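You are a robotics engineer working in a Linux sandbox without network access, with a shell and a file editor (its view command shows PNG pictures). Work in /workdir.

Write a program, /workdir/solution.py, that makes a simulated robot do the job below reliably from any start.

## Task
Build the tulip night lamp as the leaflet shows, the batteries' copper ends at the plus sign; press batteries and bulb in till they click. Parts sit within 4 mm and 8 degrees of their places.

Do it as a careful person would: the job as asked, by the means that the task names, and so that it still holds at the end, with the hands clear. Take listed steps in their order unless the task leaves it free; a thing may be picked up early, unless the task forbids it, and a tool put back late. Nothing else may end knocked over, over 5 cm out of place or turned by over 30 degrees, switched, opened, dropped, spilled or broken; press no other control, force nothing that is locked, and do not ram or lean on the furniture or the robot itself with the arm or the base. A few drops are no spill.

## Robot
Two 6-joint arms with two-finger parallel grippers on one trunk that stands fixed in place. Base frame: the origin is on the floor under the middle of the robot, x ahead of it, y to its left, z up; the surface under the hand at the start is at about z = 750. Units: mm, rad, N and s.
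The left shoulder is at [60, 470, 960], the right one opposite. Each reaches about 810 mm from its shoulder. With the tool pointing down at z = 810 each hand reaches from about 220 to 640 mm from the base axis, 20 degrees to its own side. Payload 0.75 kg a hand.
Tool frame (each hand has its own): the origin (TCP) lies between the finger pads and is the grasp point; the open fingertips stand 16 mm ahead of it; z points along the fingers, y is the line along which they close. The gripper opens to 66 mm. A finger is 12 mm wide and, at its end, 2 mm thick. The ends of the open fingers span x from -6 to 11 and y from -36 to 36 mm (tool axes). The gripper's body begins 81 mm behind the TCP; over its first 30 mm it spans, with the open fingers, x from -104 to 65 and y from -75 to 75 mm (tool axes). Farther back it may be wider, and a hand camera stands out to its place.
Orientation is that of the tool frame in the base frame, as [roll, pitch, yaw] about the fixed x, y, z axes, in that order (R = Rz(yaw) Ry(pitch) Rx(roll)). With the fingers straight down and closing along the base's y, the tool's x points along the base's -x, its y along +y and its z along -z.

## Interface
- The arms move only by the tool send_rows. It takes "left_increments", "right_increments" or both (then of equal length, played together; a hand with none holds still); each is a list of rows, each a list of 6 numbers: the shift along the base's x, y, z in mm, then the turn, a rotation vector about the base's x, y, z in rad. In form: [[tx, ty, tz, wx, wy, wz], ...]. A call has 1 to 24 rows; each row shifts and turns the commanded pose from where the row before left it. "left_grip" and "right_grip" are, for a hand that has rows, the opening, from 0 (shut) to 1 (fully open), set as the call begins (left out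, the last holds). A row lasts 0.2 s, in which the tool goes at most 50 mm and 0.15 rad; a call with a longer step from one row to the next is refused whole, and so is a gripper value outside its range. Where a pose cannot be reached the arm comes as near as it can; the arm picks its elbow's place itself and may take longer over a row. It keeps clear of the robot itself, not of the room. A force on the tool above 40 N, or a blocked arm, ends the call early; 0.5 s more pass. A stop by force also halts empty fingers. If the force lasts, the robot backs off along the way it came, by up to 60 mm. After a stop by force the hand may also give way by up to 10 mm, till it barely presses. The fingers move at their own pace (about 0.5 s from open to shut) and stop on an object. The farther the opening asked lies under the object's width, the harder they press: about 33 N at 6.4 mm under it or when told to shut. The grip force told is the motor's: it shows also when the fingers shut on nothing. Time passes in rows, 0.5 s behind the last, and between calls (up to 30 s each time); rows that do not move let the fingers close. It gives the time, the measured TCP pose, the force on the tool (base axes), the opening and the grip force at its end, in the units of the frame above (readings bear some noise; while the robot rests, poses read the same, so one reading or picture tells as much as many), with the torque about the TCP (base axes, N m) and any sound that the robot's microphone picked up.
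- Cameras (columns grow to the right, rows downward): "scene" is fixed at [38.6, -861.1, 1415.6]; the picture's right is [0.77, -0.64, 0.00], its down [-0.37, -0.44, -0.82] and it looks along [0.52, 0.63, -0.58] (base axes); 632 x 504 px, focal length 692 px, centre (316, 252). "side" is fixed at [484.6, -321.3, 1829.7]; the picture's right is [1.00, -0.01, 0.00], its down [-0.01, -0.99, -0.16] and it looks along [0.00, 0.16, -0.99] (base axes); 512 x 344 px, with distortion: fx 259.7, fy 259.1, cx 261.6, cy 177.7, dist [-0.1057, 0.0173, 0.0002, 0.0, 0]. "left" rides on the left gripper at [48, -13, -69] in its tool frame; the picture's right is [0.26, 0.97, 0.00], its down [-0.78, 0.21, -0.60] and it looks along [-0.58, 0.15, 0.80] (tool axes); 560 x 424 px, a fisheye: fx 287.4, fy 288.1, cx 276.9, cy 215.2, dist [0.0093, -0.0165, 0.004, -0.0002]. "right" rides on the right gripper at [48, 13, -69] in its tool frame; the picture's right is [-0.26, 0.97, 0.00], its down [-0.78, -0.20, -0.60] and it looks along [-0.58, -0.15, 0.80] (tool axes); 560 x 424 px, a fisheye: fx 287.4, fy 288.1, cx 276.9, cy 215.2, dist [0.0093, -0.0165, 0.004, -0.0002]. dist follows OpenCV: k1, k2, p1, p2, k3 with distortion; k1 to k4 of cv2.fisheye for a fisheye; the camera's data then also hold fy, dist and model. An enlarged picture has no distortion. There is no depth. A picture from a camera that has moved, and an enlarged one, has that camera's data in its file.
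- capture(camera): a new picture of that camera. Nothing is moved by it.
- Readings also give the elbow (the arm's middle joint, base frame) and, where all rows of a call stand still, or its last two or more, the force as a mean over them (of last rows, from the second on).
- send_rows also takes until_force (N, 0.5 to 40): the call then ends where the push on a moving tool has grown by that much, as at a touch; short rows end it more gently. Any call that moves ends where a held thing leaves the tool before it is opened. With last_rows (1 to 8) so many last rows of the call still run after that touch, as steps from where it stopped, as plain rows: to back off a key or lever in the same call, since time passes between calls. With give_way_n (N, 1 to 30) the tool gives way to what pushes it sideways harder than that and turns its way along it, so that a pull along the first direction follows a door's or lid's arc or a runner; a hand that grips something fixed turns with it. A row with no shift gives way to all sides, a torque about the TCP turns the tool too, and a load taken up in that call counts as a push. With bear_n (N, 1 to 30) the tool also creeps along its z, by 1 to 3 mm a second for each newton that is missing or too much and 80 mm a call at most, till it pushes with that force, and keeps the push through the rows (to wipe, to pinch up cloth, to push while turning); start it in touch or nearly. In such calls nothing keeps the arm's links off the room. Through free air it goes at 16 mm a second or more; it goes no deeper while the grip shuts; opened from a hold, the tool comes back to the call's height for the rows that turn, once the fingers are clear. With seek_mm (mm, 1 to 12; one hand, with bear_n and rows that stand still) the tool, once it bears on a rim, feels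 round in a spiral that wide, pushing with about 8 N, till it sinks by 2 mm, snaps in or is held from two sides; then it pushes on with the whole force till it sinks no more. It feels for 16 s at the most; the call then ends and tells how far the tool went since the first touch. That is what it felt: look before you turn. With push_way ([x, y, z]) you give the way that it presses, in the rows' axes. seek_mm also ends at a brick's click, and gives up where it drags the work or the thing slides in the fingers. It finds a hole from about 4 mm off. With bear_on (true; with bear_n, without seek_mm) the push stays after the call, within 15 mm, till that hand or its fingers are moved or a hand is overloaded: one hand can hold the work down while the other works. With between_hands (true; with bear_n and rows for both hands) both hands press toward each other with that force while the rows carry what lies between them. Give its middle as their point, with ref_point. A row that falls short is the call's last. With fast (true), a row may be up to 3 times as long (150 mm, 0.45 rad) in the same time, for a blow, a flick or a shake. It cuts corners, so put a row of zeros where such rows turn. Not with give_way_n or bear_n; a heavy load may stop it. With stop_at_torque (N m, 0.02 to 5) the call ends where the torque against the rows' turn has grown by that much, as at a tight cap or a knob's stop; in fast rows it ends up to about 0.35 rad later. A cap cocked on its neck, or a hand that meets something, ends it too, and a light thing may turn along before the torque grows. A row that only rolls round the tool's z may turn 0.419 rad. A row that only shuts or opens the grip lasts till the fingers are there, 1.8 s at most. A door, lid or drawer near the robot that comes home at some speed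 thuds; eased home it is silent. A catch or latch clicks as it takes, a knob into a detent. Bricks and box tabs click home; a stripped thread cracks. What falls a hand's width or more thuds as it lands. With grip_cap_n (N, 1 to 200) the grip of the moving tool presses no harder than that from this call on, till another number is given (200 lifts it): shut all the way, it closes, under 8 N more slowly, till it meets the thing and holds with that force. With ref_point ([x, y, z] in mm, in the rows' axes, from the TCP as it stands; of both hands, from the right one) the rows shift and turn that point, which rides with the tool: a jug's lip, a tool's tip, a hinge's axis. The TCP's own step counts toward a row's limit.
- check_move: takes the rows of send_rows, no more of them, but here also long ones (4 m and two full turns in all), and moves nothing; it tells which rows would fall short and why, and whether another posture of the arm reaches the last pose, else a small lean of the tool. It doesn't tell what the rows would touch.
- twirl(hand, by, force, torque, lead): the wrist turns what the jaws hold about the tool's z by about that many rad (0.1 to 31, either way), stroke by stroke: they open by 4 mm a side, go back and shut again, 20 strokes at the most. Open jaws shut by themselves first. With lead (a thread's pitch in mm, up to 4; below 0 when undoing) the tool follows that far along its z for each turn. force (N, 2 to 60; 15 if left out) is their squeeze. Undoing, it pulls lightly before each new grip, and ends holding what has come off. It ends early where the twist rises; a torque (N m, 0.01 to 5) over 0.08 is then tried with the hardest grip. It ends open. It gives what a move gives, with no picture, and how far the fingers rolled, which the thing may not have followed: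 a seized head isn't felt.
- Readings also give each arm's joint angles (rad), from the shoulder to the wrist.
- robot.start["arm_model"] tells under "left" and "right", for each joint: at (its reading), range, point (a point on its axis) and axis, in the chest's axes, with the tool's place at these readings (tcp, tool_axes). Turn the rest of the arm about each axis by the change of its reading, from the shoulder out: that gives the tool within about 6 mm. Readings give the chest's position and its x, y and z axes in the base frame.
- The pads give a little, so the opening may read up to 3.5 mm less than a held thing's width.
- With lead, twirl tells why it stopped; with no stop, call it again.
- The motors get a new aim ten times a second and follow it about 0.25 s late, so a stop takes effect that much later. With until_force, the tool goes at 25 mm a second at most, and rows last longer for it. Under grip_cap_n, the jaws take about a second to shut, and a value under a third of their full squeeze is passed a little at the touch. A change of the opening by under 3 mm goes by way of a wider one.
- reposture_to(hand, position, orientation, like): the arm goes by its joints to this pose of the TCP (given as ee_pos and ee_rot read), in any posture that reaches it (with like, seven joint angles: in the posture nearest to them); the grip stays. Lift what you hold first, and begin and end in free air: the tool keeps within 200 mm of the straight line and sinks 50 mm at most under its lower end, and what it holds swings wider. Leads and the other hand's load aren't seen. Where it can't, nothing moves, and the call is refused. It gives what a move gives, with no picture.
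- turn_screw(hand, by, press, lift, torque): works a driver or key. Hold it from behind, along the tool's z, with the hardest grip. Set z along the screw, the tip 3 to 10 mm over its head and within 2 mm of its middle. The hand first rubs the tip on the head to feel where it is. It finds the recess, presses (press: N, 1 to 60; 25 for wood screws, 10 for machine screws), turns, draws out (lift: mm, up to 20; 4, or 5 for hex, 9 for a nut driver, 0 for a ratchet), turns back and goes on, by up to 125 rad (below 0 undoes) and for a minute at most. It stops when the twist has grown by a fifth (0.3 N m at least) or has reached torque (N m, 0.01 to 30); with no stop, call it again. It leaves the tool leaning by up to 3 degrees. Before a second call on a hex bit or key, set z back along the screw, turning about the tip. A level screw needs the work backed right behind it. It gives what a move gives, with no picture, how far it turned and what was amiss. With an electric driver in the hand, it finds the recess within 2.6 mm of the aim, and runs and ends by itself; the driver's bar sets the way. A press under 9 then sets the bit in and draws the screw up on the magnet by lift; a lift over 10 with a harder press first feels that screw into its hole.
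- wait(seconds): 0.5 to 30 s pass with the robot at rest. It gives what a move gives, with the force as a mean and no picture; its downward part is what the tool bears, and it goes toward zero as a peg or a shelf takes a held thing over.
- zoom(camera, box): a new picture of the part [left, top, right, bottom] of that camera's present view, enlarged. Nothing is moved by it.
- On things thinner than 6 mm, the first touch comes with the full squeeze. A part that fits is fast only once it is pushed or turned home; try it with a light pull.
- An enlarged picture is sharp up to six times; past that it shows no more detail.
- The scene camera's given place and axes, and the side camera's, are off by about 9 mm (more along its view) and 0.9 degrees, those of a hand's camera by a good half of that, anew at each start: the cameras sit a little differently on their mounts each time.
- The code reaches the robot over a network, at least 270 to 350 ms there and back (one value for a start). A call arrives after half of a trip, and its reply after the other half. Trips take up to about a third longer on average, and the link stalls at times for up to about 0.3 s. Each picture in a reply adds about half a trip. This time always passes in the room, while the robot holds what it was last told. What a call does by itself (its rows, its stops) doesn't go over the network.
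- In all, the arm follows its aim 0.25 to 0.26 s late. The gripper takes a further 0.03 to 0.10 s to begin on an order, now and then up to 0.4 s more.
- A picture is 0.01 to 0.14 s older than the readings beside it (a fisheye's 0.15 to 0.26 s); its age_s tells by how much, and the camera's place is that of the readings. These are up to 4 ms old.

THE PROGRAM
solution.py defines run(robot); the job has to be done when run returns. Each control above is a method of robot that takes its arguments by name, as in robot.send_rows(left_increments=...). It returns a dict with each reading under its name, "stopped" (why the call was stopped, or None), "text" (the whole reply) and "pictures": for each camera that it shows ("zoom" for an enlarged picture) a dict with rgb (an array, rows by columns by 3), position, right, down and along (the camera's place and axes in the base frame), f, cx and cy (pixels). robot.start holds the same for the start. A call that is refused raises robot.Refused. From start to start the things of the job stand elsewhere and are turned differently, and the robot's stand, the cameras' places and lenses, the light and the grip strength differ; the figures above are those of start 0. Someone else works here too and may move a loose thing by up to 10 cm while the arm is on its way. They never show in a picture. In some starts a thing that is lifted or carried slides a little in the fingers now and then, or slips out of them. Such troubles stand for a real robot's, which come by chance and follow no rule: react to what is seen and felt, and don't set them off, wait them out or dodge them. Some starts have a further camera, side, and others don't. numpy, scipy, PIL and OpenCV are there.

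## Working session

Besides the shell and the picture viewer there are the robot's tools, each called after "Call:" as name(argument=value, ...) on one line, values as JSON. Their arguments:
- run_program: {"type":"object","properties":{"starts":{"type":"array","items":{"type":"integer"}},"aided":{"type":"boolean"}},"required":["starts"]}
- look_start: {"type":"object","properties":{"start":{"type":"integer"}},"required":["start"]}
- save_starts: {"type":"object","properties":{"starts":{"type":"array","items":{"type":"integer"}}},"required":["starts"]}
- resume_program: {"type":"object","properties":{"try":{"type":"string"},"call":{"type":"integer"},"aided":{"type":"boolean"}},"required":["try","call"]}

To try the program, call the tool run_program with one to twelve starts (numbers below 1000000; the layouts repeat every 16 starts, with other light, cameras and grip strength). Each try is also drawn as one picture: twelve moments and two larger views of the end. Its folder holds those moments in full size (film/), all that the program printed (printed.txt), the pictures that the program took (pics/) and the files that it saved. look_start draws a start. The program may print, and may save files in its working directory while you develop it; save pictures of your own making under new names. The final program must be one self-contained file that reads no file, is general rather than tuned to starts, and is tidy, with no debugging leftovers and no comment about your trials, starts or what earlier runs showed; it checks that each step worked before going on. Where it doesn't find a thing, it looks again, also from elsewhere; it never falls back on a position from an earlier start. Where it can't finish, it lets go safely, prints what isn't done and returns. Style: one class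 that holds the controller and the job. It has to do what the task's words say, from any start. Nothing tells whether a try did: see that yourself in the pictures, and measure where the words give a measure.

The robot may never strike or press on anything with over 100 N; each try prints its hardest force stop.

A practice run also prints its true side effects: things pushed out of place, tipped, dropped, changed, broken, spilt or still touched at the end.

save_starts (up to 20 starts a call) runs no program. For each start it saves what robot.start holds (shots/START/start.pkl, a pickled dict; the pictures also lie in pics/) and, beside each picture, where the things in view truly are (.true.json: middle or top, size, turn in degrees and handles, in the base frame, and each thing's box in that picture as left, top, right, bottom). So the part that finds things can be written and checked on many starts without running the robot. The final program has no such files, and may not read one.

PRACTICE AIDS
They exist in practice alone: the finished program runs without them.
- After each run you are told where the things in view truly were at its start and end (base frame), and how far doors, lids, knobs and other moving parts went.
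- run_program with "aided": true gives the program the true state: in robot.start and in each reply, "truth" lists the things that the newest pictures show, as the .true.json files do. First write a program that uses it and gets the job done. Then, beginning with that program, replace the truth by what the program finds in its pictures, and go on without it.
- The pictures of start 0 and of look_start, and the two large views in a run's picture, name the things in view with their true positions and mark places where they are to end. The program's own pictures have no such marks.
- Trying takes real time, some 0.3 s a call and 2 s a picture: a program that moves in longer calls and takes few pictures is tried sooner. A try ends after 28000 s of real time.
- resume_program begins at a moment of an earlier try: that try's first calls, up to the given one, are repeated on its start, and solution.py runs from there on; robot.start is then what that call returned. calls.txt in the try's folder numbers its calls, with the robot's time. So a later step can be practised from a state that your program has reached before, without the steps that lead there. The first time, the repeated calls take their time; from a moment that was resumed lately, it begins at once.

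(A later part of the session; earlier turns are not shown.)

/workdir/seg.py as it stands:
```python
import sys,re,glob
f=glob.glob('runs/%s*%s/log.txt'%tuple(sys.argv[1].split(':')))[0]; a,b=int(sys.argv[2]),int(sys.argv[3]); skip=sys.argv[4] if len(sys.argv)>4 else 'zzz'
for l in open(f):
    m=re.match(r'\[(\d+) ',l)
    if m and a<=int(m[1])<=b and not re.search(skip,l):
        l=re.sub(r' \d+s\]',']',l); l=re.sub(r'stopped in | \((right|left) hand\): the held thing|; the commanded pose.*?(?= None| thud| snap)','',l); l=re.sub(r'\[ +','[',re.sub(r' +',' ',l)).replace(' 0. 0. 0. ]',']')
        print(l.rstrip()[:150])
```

Call:
run_program(starts=[96,97,98,99,100,101,102,103,104,105,106,107], aided=true)

```text
start 96: the program ran to its end; ended at 1403 s after 625 calls; force stops 0; side effects: none; picture: runs/028_start96/film.png
truly, at the start (base frame, mm): wooden lamp foot middle [574.0, -199.0, 771.0], turned -176.0 degrees; green moss deck middle [432.0, -387.0, 770.0], turned -43.0 degrees; pink chenille tulip middle [469.0, 109.0, 810.0], turned -85.0 degrees; pink chenille tulip middle [476.0, 34.0, 810.0], turned -85.0 degrees; pink chenille tulip middle [483.0, -40.0, 810.0], turned -85.0 degrees; clear dome middle [485.0, -574.0, 842.0], turned -80.0 degrees; pink bow ring middle [578.0, -63.0, 757.0], turned 49.0 degrees; teal battery middle [376.0, 168.0, 757.0], turned 165.0 degrees; teal battery middle [416.0, -211.0, 757.0], turned 26.0 degrees; plug-in bulb middle [341.0, -239.0, 757.0], turned 136.0 degrees; tulip board middle [434.0, 30.0, 764.0], turned -85.0 degrees
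truly, at the end (base frame, mm): wooden lamp foot middle [608.0, -214.0, 771.0], turned -179.0 degrees; green moss deck middle [608.0, -214.0, 792.0], turned -60.0 degrees; pink chenille tulip middle [621.0, -205.0, 839.0], turned -125.0 degrees; pink chenille tulip middle [610.0, -238.0, 839.0], turned -109.0 degrees; pink chenille tulip middle [590.0, -200.0, 839.0], turned -146.0 degrees; clear dome middle [610.0, -214.0, 869.0], turned -67.0 degrees; pink bow ring middle [609.0, -210.0, 935.0], turned -179.0 degrees; teal battery middle [608.0, -193.0, 770.0], turned 179.0 degrees; teal battery middle [608.0, -235.0, 769.0], turned -180.0 degrees; plug-in bulb middle [608.0, -214.0, 814.0], turned 67.0 degrees; dome board middle [476.0, -487.0, 754.0], turned -91.0 degrees
truly, parts that move: glue gun trigger turns from 0 (shut) to 22 (open) degrees: -0 at the start, -0 to -0 on the way, -0 at the end; glue gun switch turns from -12 (shut) to 12 (open) degrees: 12 at the start, 12 to 12 on the way, 12 at the end

start 97: the program ran to its end; ended at 1374 s after 577 calls; force stops 0; side effects: none; picture: runs/028_start97/film.png
truly, at the start (base frame, mm): wooden lamp foot middle [492.0, -62.0, 771.0], turned 180.0 degrees; green moss deck middle [331.0, -147.0, 770.0], turned -23.0 degrees; pink chenille tulip middle [378.0, 215.0, 810.0], turned -90.0 degrees; pink chenille tulip middle [378.0, 140.0, 810.0], turned -90.0 degrees; pink chenille tulip middle [378.0, 65.0, 810.0], turned -90.0 degrees; clear dome middle [395.0, -330.0, 842.0], turned 0.0 degrees; pink bow ring middle [330.0, -39.0, 757.0], turned -3.0 degrees; teal battery middle [255.0, 229.0, 765.0], turned -150.0 degrees; teal battery middle [228.0, 53.0, 757.0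], turned 73.0 degrees; plug-in bulb middle [392.0, 315.0, 757.0], turned -56.0 degrees; dome board middle [315.0, -268.0, 754.0], turned -89.0 degrees; tulip board middle [335.0, 140.0, 764.0], turned -90.0 degrees; night lamp leaflet middle [710.0, 15.0, 926.0], turned -90.0 degrees; green floral tape roll middle [510.0, 395.0, 756.0], turned -90.0 degrees
truly, at the end (base frame, mm): wooden lamp foot middle [492.0, -61.0, 771.0], turned 180.0 degrees; green moss deck middle [491.0, -61.0, 792.0], turned -61.0 degrees; pink chenille tulip middle [511.0, -54.0, 839.0], turned -7.0 degrees; pink chenille tulip middle [473.0, -55.0, 839.0], turned -132.0 degrees; pink chenille tulip middle [493.0, -78.0, 839.0], turned -74.0 degrees; clear dome middle [491.0, -60.0, 869.0], turned 1.0 degrees; pink bow ring middle [490.0, -56.0, 935.0], turned 180.0 degrees; teal battery middle [492.0, -40.0, 769.0], turned 180.0 degrees; teal battery middle [492.0, -82.0, 769.0], turned 179.0 degrees; plug-in bulb middle [491.0, -61.0, 814.0], turned 5.0 degrees; dome board middle [315.0, -268.0, 754.0], turned -89.0 degrees; spare glue stick middle [475.0, 520.0, 753.0], turned -86.0 degrees; green floral tape roll middle [510.0, 395.0, 756.0], turned -90.0 degrees; pliers middle [548.0, 498.0, 758.0], turned -80.0 degrees; tulip board middle [334.0, 142.0, 764.0], turned -90.0 degrees

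start 98: the program ran to its end; ended at 1638 s after 664 calls; force stops 0; side effects: none; picture: runs/028_start98/film.png
truly, at the start (base frame, mm): wooden lamp foot middle [489.0, -175.0, 771.0], turned -88.0 degrees; green moss deck middle [461.0, -371.0, 770.0], turned -113.0 degrees; pink chenille tulip middle [462.0, 117.0, 810.0], turned -87.0 degrees; pink chenille tulip middle [466.0, 42.0, 810.0], turned -87.0 degrees; pink chenille tulip middle [469.0, -33.0, 810.0], turned -87.0 degrees; clear dome middle [451.0, -523.0, 842.0], turned 63.0 degrees; pink bow ring middle [356.0, -162.0, 757.0], turned 1.0 degrees; teal battery middle [411.0, 173.0, 762.0], turned -102.0 degrees; teal battery middle [412.0, 242.0, 757.0], turned -13.0 degrees; plug-in bulb middle [589.0, -319.0, 757.0], turned 134.0 degrees; tulip board middle [423.0, 40.0, 764.0], turned -87.0 degrees; green floral tape roll middle [610.0, 295.0, 756.0], turned -90.0 degrees; spare glue stick middle [575.0, 420.0, 753.0], turned -86.0 degrees; pliers middle [648.0, 398.0, 758.0], turned -80.0 degrees; dome board middle [451.0, -432.0, 754.0], turned -97.0 degrees
truly, at the end (base frame, mm): wooden lamp foot middle [483.0, -173.0, 771.0], turned -88.0 degrees; green moss deck middle [483.0, -173.0, 792.0], turned -86.0 degrees; pink chenille tulip middle [506.0, -168.0, 839.0], turned -131.0 degrees; pink chenille tulip middle [469.0, -154.0, 839.0], turned -132.0 degrees; pink chenille tulip middle [473.0, -195.0, 839.0], turned -83.0 degrees; clear dome middle [482.0, -174.0, 869.0], turned 114.0 degrees; pink bow ring middle [477.0, -174.0, 935.0], turned -90.0 degrees; teal battery middle [504.0, -173.0, 769.0], turned -88.0 degrees; teal battery middle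 [462.0, -174.0, 769.0], turned -87.0 degrees; plug-in bulb middle [483.0, -173.0, 814.0], turned 161.0 degrees; dome board middle [451.0, -432.0, 754.0], turned -97.0 degrees; spare glue stick middle [575.0, 420.0, 753.0], turned -86.0 degrees
truly, parts that move: glue gun trigger turns from 0 (shut) to 22 (open) degrees: -0 at the start, -0 to -0 on the way, -0 at the end

start 99: the program ran to its end; ended at 2622 s after 760 calls; force stops 1, the hardest at 41 N; side effects: none; picture: runs/028_start99/film.png
truly, at the start (base frame, mm): wooden lamp foot middle [314.0, -198.0, 771.0], turned 130.0 degrees; green moss deck middle [379.0, -483.0, 770.0], turned -87.0 degrees; pink chenille tulip middle [365.0, 118.0, 810.0], turned -94.0 degrees; pink chenille tulip middle [360.0, 43.0, 810.0], turned -94.0 degrees; pink chenille tulip middle [355.0, -31.0, 810.0], turned -94.0 degrees; clear dome middle [539.0, -326.0, 834.0], turned -15.0 degrees; pink bow ring middle [504.0, -23.0, 757.0], turned 175.0 degrees; teal battery middle [444.0, -209.0, 757.0], turned 63.0 degrees; teal battery middle [390.0, 197.0, 757.0], turned 118.0 degrees; plug-in bulb middle [297.0, 10.0, 765.0], turned -7.0 degrees; tulip board middle [317.0, 46.0, 764.0], turned -94.0 degrees; green floral tape roll middle [510.0, 295.0, 756.0], turned -90.0 degrees; night lamp leaflet middle [710.0, -85.0, 926.0], turned -90.0 degrees; dome board middle [375.0, -490.0, 754.0], turned -99.0 degrees; spare glue stick middle [475.0, 420.0, 753.0], turned -86.0 degrees; pink pipe cleaner flower middle [608.0, 130.0, 769.0], turned -84.0 degrees
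truly, at the end (base frame, mm): wooden lamp foot middle [314.0, -198.0, 771.0], turned 130.0 degrees; green moss deck middle [314.0, -197.0, 792.0], turned 12.0 degrees; pink chenille tulip middle [313.0, -175.0, 839.0], turned -69.0 degrees; pink chenille tulip middle [329.0, -203.0, 839.0], turned -59.0 degrees; pink chenille tulip middle [300.0, -208.0, 839.0], turned -107.0 degrees; clear dome middle [313.0, -196.0, 869.0], turned 19.0 degrees; pink bow ring middle [411.0, -184.0, 766.0], turned -56.0 degrees; teal battery middle [298.0, -211.0, 769.0], turned 130.0 degrees; teal battery middle [330.0, -184.0, 769.0], turned 131.0 degrees; plug-in bulb middle [314.0, -197.0, 814.0], turned -127.0 degrees; dome board middle [375.0, -490.0, 754.0], turned -99.0 degrees; spare glue stick middle [475.0, 420.0, 753.0], turned -86.0 degrees; pliers middle [548.0, 398.0, 758.0], turned -80.0 degrees; green floral tape roll middle [510.0, 295.0, 756.0], turned -90.0 degrees

start 100: the program ran to its end; ended at 1510 s after 651 calls; force stops 0; side effects: none; picture: runs/028_start100/film.png
truly, at the start (base frame, mm): wooden lamp foot middle [292.0, -141.0, 771.0], turned -162.0 degrees; green moss deck middle [282.0, -330.0, 770.0], turned 128.0 degrees; pink chenille tulip middle [356.0, 172.0, 810.0], turned -87.0 degrees; pink chenille tulip middle [360.0, 97.0, 810.0], turned -87.0 degrees; pink chenille tulip middle [364.0, 22.0, 810.0], turned -87.0 degrees; clear dome middle [300.0, -516.0, 842.0], turned -6.0 degrees; pink bow ring middle [480.0, -158.0, 757.0], turned -94.0 degrees; teal battery middle [271.0, 212.0, 765.0], turned 58.0 degrees; teal battery middle [418.0, 81.0, 762.0], turned -11.0 degrees; plug-in bulb middle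 [286.0, 154.0, 765.0], turned 4.0 degrees; tulip board middle [318.0, 95.0, 764.0], turned -87.0 degrees; dome board middle [317.0, -404.0, 754.0], turned -92.0 degrees; night lamp leaflet middle [741.0, -47.0, 926.0], turned -89.0 degrees; green floral tape roll middle [510.0, 345.0, 756.0], turned -90.0 degrees; lilac pipe cleaner middle [762.0, -264.0, 778.0]
truly, at the end (base frame, mm): wooden lamp foot middle [291.0, -140.0, 771.0], turned -162.0 degrees; green moss deck middle [291.0, -140.0, 792.0], turned -163.0 degrees; pink chenille tulip middle [302.0, -122.0, 839.0], turned -133.0 degrees; pink chenille tulip middle [275.0, -134.0, 839.0], turned -110.0 degrees; pink chenille tulip middle [294.0, -157.0, 839.0], turned -38.0 degrees; clear dome middle [290.0, -140.0, 869.0], turned 55.0 degrees; pink bow ring middle [289.0, -136.0, 935.0], turned -161.0 degrees; teal battery middle [285.0, -120.0, 769.0], turned -163.0 degrees; teal battery middle [297.0, -160.0, 769.0], turned -162.0 degrees; plug-in bulb middle [291.0, -140.0, 814.0], turned -114.0 degrees; dome board middle [318.0, -403.0, 754.0], turned -93.0 degrees; spare glue stick middle [475.0, 470.0, 753.0], turned -86.0 degrees; green floral tape roll middle [510.0, 345.0, 756.0], turned -90.0 degrees; pliers middle [548.0, 448.0, 758.0], turned -80.0 degrees

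start 101: the program ran to its end; ended at 1706 s after 646 calls; force stops 0; side effects: none; picture: runs/028_start101/film.png
truly, at the start (base frame, mm): wooden lamp foot middle [482.0, -217.0, 771.0], turned 79.0 degrees; green moss deck middle [416.0, -392.0, 770.0], turned 18.0 degrees; pink chenille tulip middle [343.0, 150.0, 810.0], turned -83.0 degrees; pink chenille tulip middle [353.0, 76.0, 810.0], turned -83.0 degrees; pink chenille tulip middle [363.0, 1.0, 810.0], turned -83.0 degrees; clear dome middle [460.0, -567.0, 841.0], turned -18.0 degrees; pink bow ring middle [286.0, -292.0, 757.0], turned -31.0 degrees; teal battery middle [251.0, -169.0, 757.0], turned -81.0 degrees; teal battery middle [412.0, 69.0, 762.0], turned 10.0 degrees; plug-in bulb middle [276.0, 160.0, 765.0], turned 87.0 degrees; tulip board middle [311.0, 70.0, 764.0], turned -83.0 degrees; dome board middle [357.0, -475.0, 754.0], turned -88.0 degrees; green floral tape roll middle [510.0, 295.0, 756.0], turned -90.0 degrees; night lamp leaflet middle [721.0, -102.0, 926.0], turned -89.0 degrees; tan rubber band middle [601.0, -601.0, 751.0]; pink pipe cleaner flower middle [608.0, 130.0, 769.0], turned -84.0 degrees
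truly, at the end (base frame, mm): wooden lamp foot middle [480.0, -218.0, 771.0], turned 78.0 degrees; green moss deck middle [481.0, -218.0, 792.0], turned 77.0 degrees; pink chenille tulip middle [491.0, -205.0, 839.0], turned -78.0 degrees; pink chenille tulip middle [484.0, -235.0, 839.0], turned -89.0 degrees; pink chenille tulip middle [460.0, -210.0, 839.0], turned -145.0 degrees; clear dome middle [481.0, -218.0, 869.0], turned 15.0 degrees; pink bow ring middle [485.0, -219.0, 935.0], turned 80.0 degrees; teal battery middle [460.0, -214.0, 769.0], turned 79.0 degrees; teal battery middle [501.0, -222.0, 770.0], turned 79.0 degrees; plug-in bulb middle [481.0, -218.0, 814.0], turned 178.0 degrees; dome board middle [357.0, -475.0, 754.0], turned -88.0 degrees; spare glue stick middle [475.0, 420.0, 753.0], turned -86.0 degrees; pliers middle [548.0, 398.0, 758.0], turned -80.0 degrees; green floral tape roll middle [510.0, 295.0, 756.0], turned -90.0 degrees
truly, parts that move: glue gun switch turns from -12 (shut) to 12 (open) degrees: 12 at the start, 12 to 12 on the way, 12 at the end; glue gun trigger turns from 0 (shut) to 22 (open) degrees: -0 at the start, -0 to -0 on the way, -0 at the end

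start 102: the program ran to its end; ended at 2754 s after 865 calls; force stops 1, the hardest at 40 N; side effects: lamp tulip on the floor; lamp tulip on the floor; lamp left on the floor; desk lamp is still touched; picture: runs/028_start102/film.png
truly, at the start (base frame, mm): wooden lamp foot middle [566.0, -191.0, 771.0], turned -90.0 degrees; green moss deck middle [591.0, -358.0, 767.0], turned -29.0 degrees; pink chenille tulip middle [440.0, 96.0, 810.0], turned -86.0 degrees; pink chenille tulip middle [446.0, 22.0, 810.0], turned -86.0 degrees; pink chenille tulip middle [451.0, -53.0, 810.0], turned -86.0 degrees; clear dome middle [397.0, -516.0, 842.0], turned -95.0 degrees; pink bow ring middle [417.0, -152.0, 757.0], turned 142.0 degrees; teal battery middle [582.0, -17.0, 757.0], turned -71.0 degrees; teal battery middle [423.0, 227.0, 757.0], turned -47.0 degrees; plug-in bulb middle [399.0, 13.0, 765.0], turned -12.0 degrees; tulip board middle [403.0, 19.0, 764.0], turned -86.0 degrees; dome board middle [465.0, -449.0, 754.0], turned -89.0 degrees
truly, at the end (base frame, mm): wooden lamp foot middle [566.0, -191.0, 771.0], turned -90.0 degrees; green moss deck middle [565.0, -191.0, 792.0], turned 30.0 degrees; pink chenille tulip middle [586.0, -187.0, 839.0], turned -85.0 degrees; pink chenille tulip middle [-286.0, -340.0, 13.0], turned 33.0 degrees; pink chenille tulip middle [267.0, -334.0, 13.0], turned -156.0 degrees; clear dome middle [566.0, -190.0, 869.0], turned -33.0 degrees; pink bow ring middle [560.0, -190.0, 949.0], turned -95.0 degrees; teal battery middle [587.0, -191.0, 770.0], turned -91.0 degrees; teal battery middle [545.0, -191.0, 769.0], turned -90.0 degrees; plug-in bulb middle [565.0, -191.0, 814.0],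 turned 21.0 degrees; green floral tape roll middle [610.0, 295.0, 756.0], turned -90.0 degrees; spare glue stick middle [575.0, 420.0, 753.0], turned -86.0 degrees; pliers middle [648.0, 398.0, 758.0], turned -80.0 degrees; yellow pipe cleaner flower middle [704.0, 231.0, 769.0], turned -86.0 degrees; desk lamp middle [811.0, 377.0, 978.0], turned -63.0 degrees; pink pipe cleaner flower middle [708.0, 130.0, 769.0], turned -84.0 degrees

start 103: the program ran to its end; ended at 2166 s after 882 calls; force stops 1, the hardest at 44 N; side effects: none; picture: runs/028_start103/film.png
truly, at the start (base frame, mm): wooden lamp foot middle [495.0, -137.0, 771.0], turned -180.0 degrees; green moss deck middle [327.0, -336.0, 770.0], turned -157.0 degrees; pink chenille tulip middle [340.0, 116.0, 810.0], turned -91.0 degrees; pink chenille tulip middle [339.0, 41.0, 810.0], turned -91.0 degrees; pink chenille tulip middle [338.0, -34.0, 810.0], turned -91.0 degrees; clear dome middle [546.0, -305.0, 834.0], turned 91.0 degrees; pink bow ring middle [344.0, -136.0, 757.0], turned 0.0 degrees; teal battery middle [281.0, -6.0, 765.0], turned -91.0 degrees; teal battery middle [384.0, 307.0, 757.0], turned -145.0 degrees; plug-in bulb middle [355.0, -227.0, 761.0], turned 13.0 degrees; tulip board middle [297.0, 41.0, 764.0], turned -91.0 degrees; dome board middle [335.0, -389.0, 754.0], turned -96.0 degrees
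truly, at the end (base frame, mm): wooden lamp foot middle [512.0, -135.0, 771.0], turned -162.0 degrees; green moss deck middle [303.0, -267.0, 790.0], turned -73.0 degrees; pink chenille tulip middle [260.0, -125.0, 758.0], turned 145.0 degrees; pink chenille tulip middle [406.0, -200.0, 763.0], turned -18.0 degrees; pink chenille tulip middle [430.0, -60.0, 758.0], turned 163.0 degrees; clear dome middle [520.0, -105.0, 863.0], turned 158.0 degrees; pink bow ring middle [595.0, -161.0, 757.0], turned 64.0 degrees; teal battery middle [518.0, -155.0, 769.0], turned -162.0 degrees; teal battery middle [505.0, -115.0, 769.0], turned -163.0 degrees; plug-in bulb middle [317.0, -249.0, 774.0], turned 137.0 degrees; spare glue stick middle [475.0, 470.0, 753.0], turned -86.0 degrees; green floral tape roll middle [510.0, 345.0, 756.0], turned -90.0 degrees; pliers middle [548.0, 448.0, 758.0], turned -80.0 degrees

start 104: the program ran to its end; ended at 2632 s after 1032 calls; force stops 0; side effects: none; picture: runs/028_start104/film.png
truly, at the start (base frame, mm): wooden lamp foot middle [512.0, -204.0, 771.0], turned 125.0 degrees; green moss deck middle [416.0, -406.0, 770.0], turned 44.0 degrees; pink chenille tulip middle [478.0, 115.0, 810.0], turned -90.0 degrees; pink chenille tulip middle [478.0, 40.0, 810.0], turned -90.0 degrees; pink chenille tulip middle [478.0, -35.0, 810.0], turned -90.0 degrees; clear dome middle [528.0, -593.0, 842.0], turned -162.0 degrees; pink bow ring middle [357.0, 113.0, 765.0], turned 124.0 degrees; teal battery middle [455.0, 173.0, 757.0], turned 180.0 degrees; teal battery middle [372.0, -189.0, 757.0], turned 108.0 degrees; plug-in bulb middle [543.0, -28.0, 757.0], turned 106.0 degrees; tulip board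 middle [435.0, 40.0, 764.0], turned -90.0 degrees
truly, at the end (base frame, mm): wooden lamp foot middle [510.0, -199.0, 771.0], turned 126.0 degrees; green moss deck middle [509.0, -198.0, 792.0], turned -12.0 degrees; pink chenille tulip middle [393.0, -274.0, 758.0], turned -145.0 degrees; pink chenille tulip middle [518.0, -178.0, 839.0], turned -66.0 degrees; pink chenille tulip middle [487.0, -201.0, 839.0], turned -163.0 degrees; clear dome middle [511.0, -199.0, 869.0], turned -113.0 degrees; pink bow ring middle [515.0, -197.0, 935.0], turned 120.0 degrees; teal battery middle [527.0, -187.0, 769.0], turned 125.0 degrees; teal battery middle [493.0, -211.0, 770.0], turned 125.0 degrees; plug-in bulb middle [509.0, -198.0, 814.0], turned 5.0 degrees; dome board middle [448.0, -488.0, 754.0], turned -92.0 degrees
truly, parts that move: glue gun trigger turns from 0 (shut) to 22 (open) degrees: -0 at the start, -0 to -0 on the way, -0 at the end

start 105: the program ran to its end; ended at 1792 s after 598 calls; force stops 0; side effects: none; picture: runs/028_start105/film.png
truly, at the start (base frame, mm): wooden lamp foot middle [295.0, -169.0, 771.0], turned -87.0 degrees; green moss deck middle [452.0, -253.0, 769.0], turned 168.0 degrees; pink chenille tulip middle [370.0, 171.0, 810.0], turned -91.0 degrees; pink chenille tulip middle [369.0, 96.0, 810.0], turned -91.0 degrees; pink chenille tulip middle [368.0, 21.0, 810.0], turned -91.0 degrees; clear dome middle [383.0, -495.0, 842.0], turned -122.0 degrees; pink bow ring middle [421.0, -58.0, 757.0], turned 166.0 degrees; teal battery middle [266.0, 207.0, 765.0], turned 31.0 degrees; teal battery middle [254.0, -50.0, 757.0], turned 38.0 degrees; plug-in bulb middle [467.0, 1.0, 757.0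], turned 75.0 degrees; tulip board middle [326.0, 96.0, 764.0], turned -91.0 degrees; dome board middle [354.0, -409.0, 754.0], turned -89.0 degrees; night lamp leaflet middle [698.0, -47.0, 926.0], turned -92.0 degrees; green floral tape roll middle [510.0, 345.0, 756.0], turned -90.0 degrees
truly, at the end (base frame, mm): wooden lamp foot middle [295.0, -167.0, 771.0], turned -87.0 degrees; green moss deck middle [295.0, -167.0, 792.0], turned 155.0 degrees; pink chenille tulip middle [311.0, -165.0, 839.0], turned -151.0 degrees; pink chenille tulip middle [282.0, -154.0, 839.0], turned -158.0 degrees; pink chenille tulip middle [289.0, -187.0, 839.0], turned -69.0 degrees; clear dome middle [296.0, -165.0, 869.0], turned -65.0 degrees; pink bow ring middle [200.0, -171.0, 757.0], turned -95.0 degrees; teal battery middle [274.0, -168.0, 769.0], turned -86.0 degrees; teal battery middle [316.0, -166.0, 769.0], turned -87.0 degrees; plug-in bulb middle [295.0, -167.0, 815.0], turned -158.0 degrees; dome board middle [353.0, -409.0, 754.0], turned -89.0 degrees; spare glue stick middle [475.0, 470.0, 753.0], turned -86.0 degrees; green floral tape roll middle [510.0, 345.0, 756.0], turned -90.0 degrees; pliers middle [548.0, 448.0, 758.0], turned -80.0 degrees
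truly, parts that move: glue gun trigger turns from 0 (shut) to 22 (open) degrees: -0 at the start, -0 to -0 on the way, -0 at the end

start 106: the program ran to its end; ended at 244 s after 96 calls; force stops 0; side effects: none; picture: runs/028_start106/film.png
truly, at the start (base frame, mm): wooden lamp foot middle [585.0, -230.0, 771.0], turned -99.0 degrees; green moss deck middle [410.0, -416.0, 770.0], turned 80.0 degrees; pink chenille tulip middle [478.0, 65.0, 810.0], turned -90.0 degrees; pink chenille tulip middle [478.0, -10.0, 810.0], turned -90.0 degrees; pink chenille tulip middle [478.0, -85.0, 810.0], turned -90.0 degrees; clear dome middle [582.0, -571.0, 840.0], turned 101.0 degrees; pink bow ring middle [374.0, 137.0, 757.0], turned 67.0 degrees; teal battery middle [557.0, 21.0, 757.0], turned -94.0 degrees; teal battery middle [389.0, -199.0, 757.0], turned 72.0 degrees; plug-in bulb middle [433.0, -252.0, 757.0], turned 0.0 degrees; tulip board middle [435.0, -10.0, 764.0], turned -90.0 degrees; green floral tape roll middle [610.0, 245.0, 756.0], turned -90.0 degrees
truly, at the end (base frame, mm): wooden lamp foot middle [585.0, -230.0, 771.0], turned -99.0 degrees; green moss deck middle [410.0, -416.0, 770.0], turned 80.0 degrees; pink chenille tulip middle [478.0, 65.0, 810.0], turned -90.0 degrees; pink chenille tulip middle [478.0, -10.0, 810.0], turned -90.0 degrees; pink chenille tulip middle [478.0, -85.0, 810.0], turned -90.0 degrees; clear dome middle [582.0, -571.0, 840.0], turned 101.0 degrees; pink bow ring middle [374.0, 137.0, 757.0], turned 67.0 degrees; teal battery middle [557.0, 21.0, 757.0], turned -94.0 degrees; teal battery middle [389.0, -199.0, 757.0], turned 72.0 degrees; plug-in bulb middle [433.0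, -252.0, 757.0], turned 0.0 degrees; dome board middle [472.0, -499.0, 754.0], turned -87.0 degrees; spare glue stick middle [575.0, 370.0, 753.0], turned -86.0 degrees
Stopped: dev abort. Not in the lamp: tulip, deck, dome, battery, bulb, ring.

start 107: the program ran to its end; ended at 1125 s after 471 calls; force stops 0; side effects: none; picture: runs/028_start107/film.png
truly, at the start (base frame, mm): wooden lamp foot middle [332.0, -251.0, 771.0], turned -3.0 degrees; green moss deck middle [321.0, -408.0, 770.0], turned 105.0 degrees; pink chenille tulip middle [377.0, 48.0, 810.0], turned -88.0 degrees; pink chenille tulip middle [379.0, -27.0, 810.0], turned -88.0 degrees; pink chenille tulip middle [382.0, -102.0, 810.0], turned -88.0 degrees; clear dome middle [426.0, -650.0, 842.0], turned -88.0 degrees; pink bow ring middle [452.0, -308.0, 757.0], turned -95.0 degrees; teal battery middle [513.0, -89.0, 757.0], turned 59.0 degrees; teal battery middle [464.0, -219.0, 757.0], turned -159.0 degrees; plug-in bulb middle [480.0, -156.0, 757.0], turned 36.0 degrees; tulip board middle [337.0, -28.0, 764.0], turned -88.0 degrees; dome board middle [375.0, -544.0, 754.0], turned -98.0 degrees; green floral tape roll middle [510.0, 245.0, 756.0], turned -90.0 degrees; night lamp leaflet middle [686.0, -160.0, 926.0], turned -87.0 degrees; pink pipe cleaner flower middle [608.0, 80.0, 769.0], turned -84.0 degrees; spare glue stick middle [475.0, 370.0, 753.0], turned -86.0 degrees
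truly, at the end (base frame, mm): wooden lamp foot middle [330.0, -253.0, 771.0], turned -4.0 degrees; green moss deck middle [331.0, -253.0, 792.0], turned 114.0 degrees; pink chenille tulip middle [332.0, -230.0, 839.0], turned -127.0 degrees; pink chenille tulip middle [344.0, -268.0, 839.0], turned -67.0 degrees; pink chenille tulip middle [309.0, -260.0, 839.0], turned -117.0 degrees; clear dome middle [332.0, -254.0, 869.0], turned -28.0 degrees; pink bow ring middle [332.0, -258.0, 935.0], turned -1.0 degrees; teal battery middle [329.0, -274.0, 769.0], turned -3.0 degrees; teal battery middle [332.0, -232.0, 770.0], turned -5.0 degrees; plug-in bulb middle [331.0, -253.0, 814.0], turned 15.0 degrees; dome board middle [375.0, -544.0, 754.0], turned -98.0 degrees; spare glue stick middle [475.0, 370.0, 753.0], turned -86.0 degrees; pliers middle [548.0, 348.0, 758.0], turned -80.0 degrees; green floral tape roll middle [510.0, 245.0, 756.0], turned -90.0 degrees
truly, parts that move: glue gun trigger turns from 0 (shut) to 22 (open) degrees: -0 at the start, -0 to -0 on the way, -0 at the end
```

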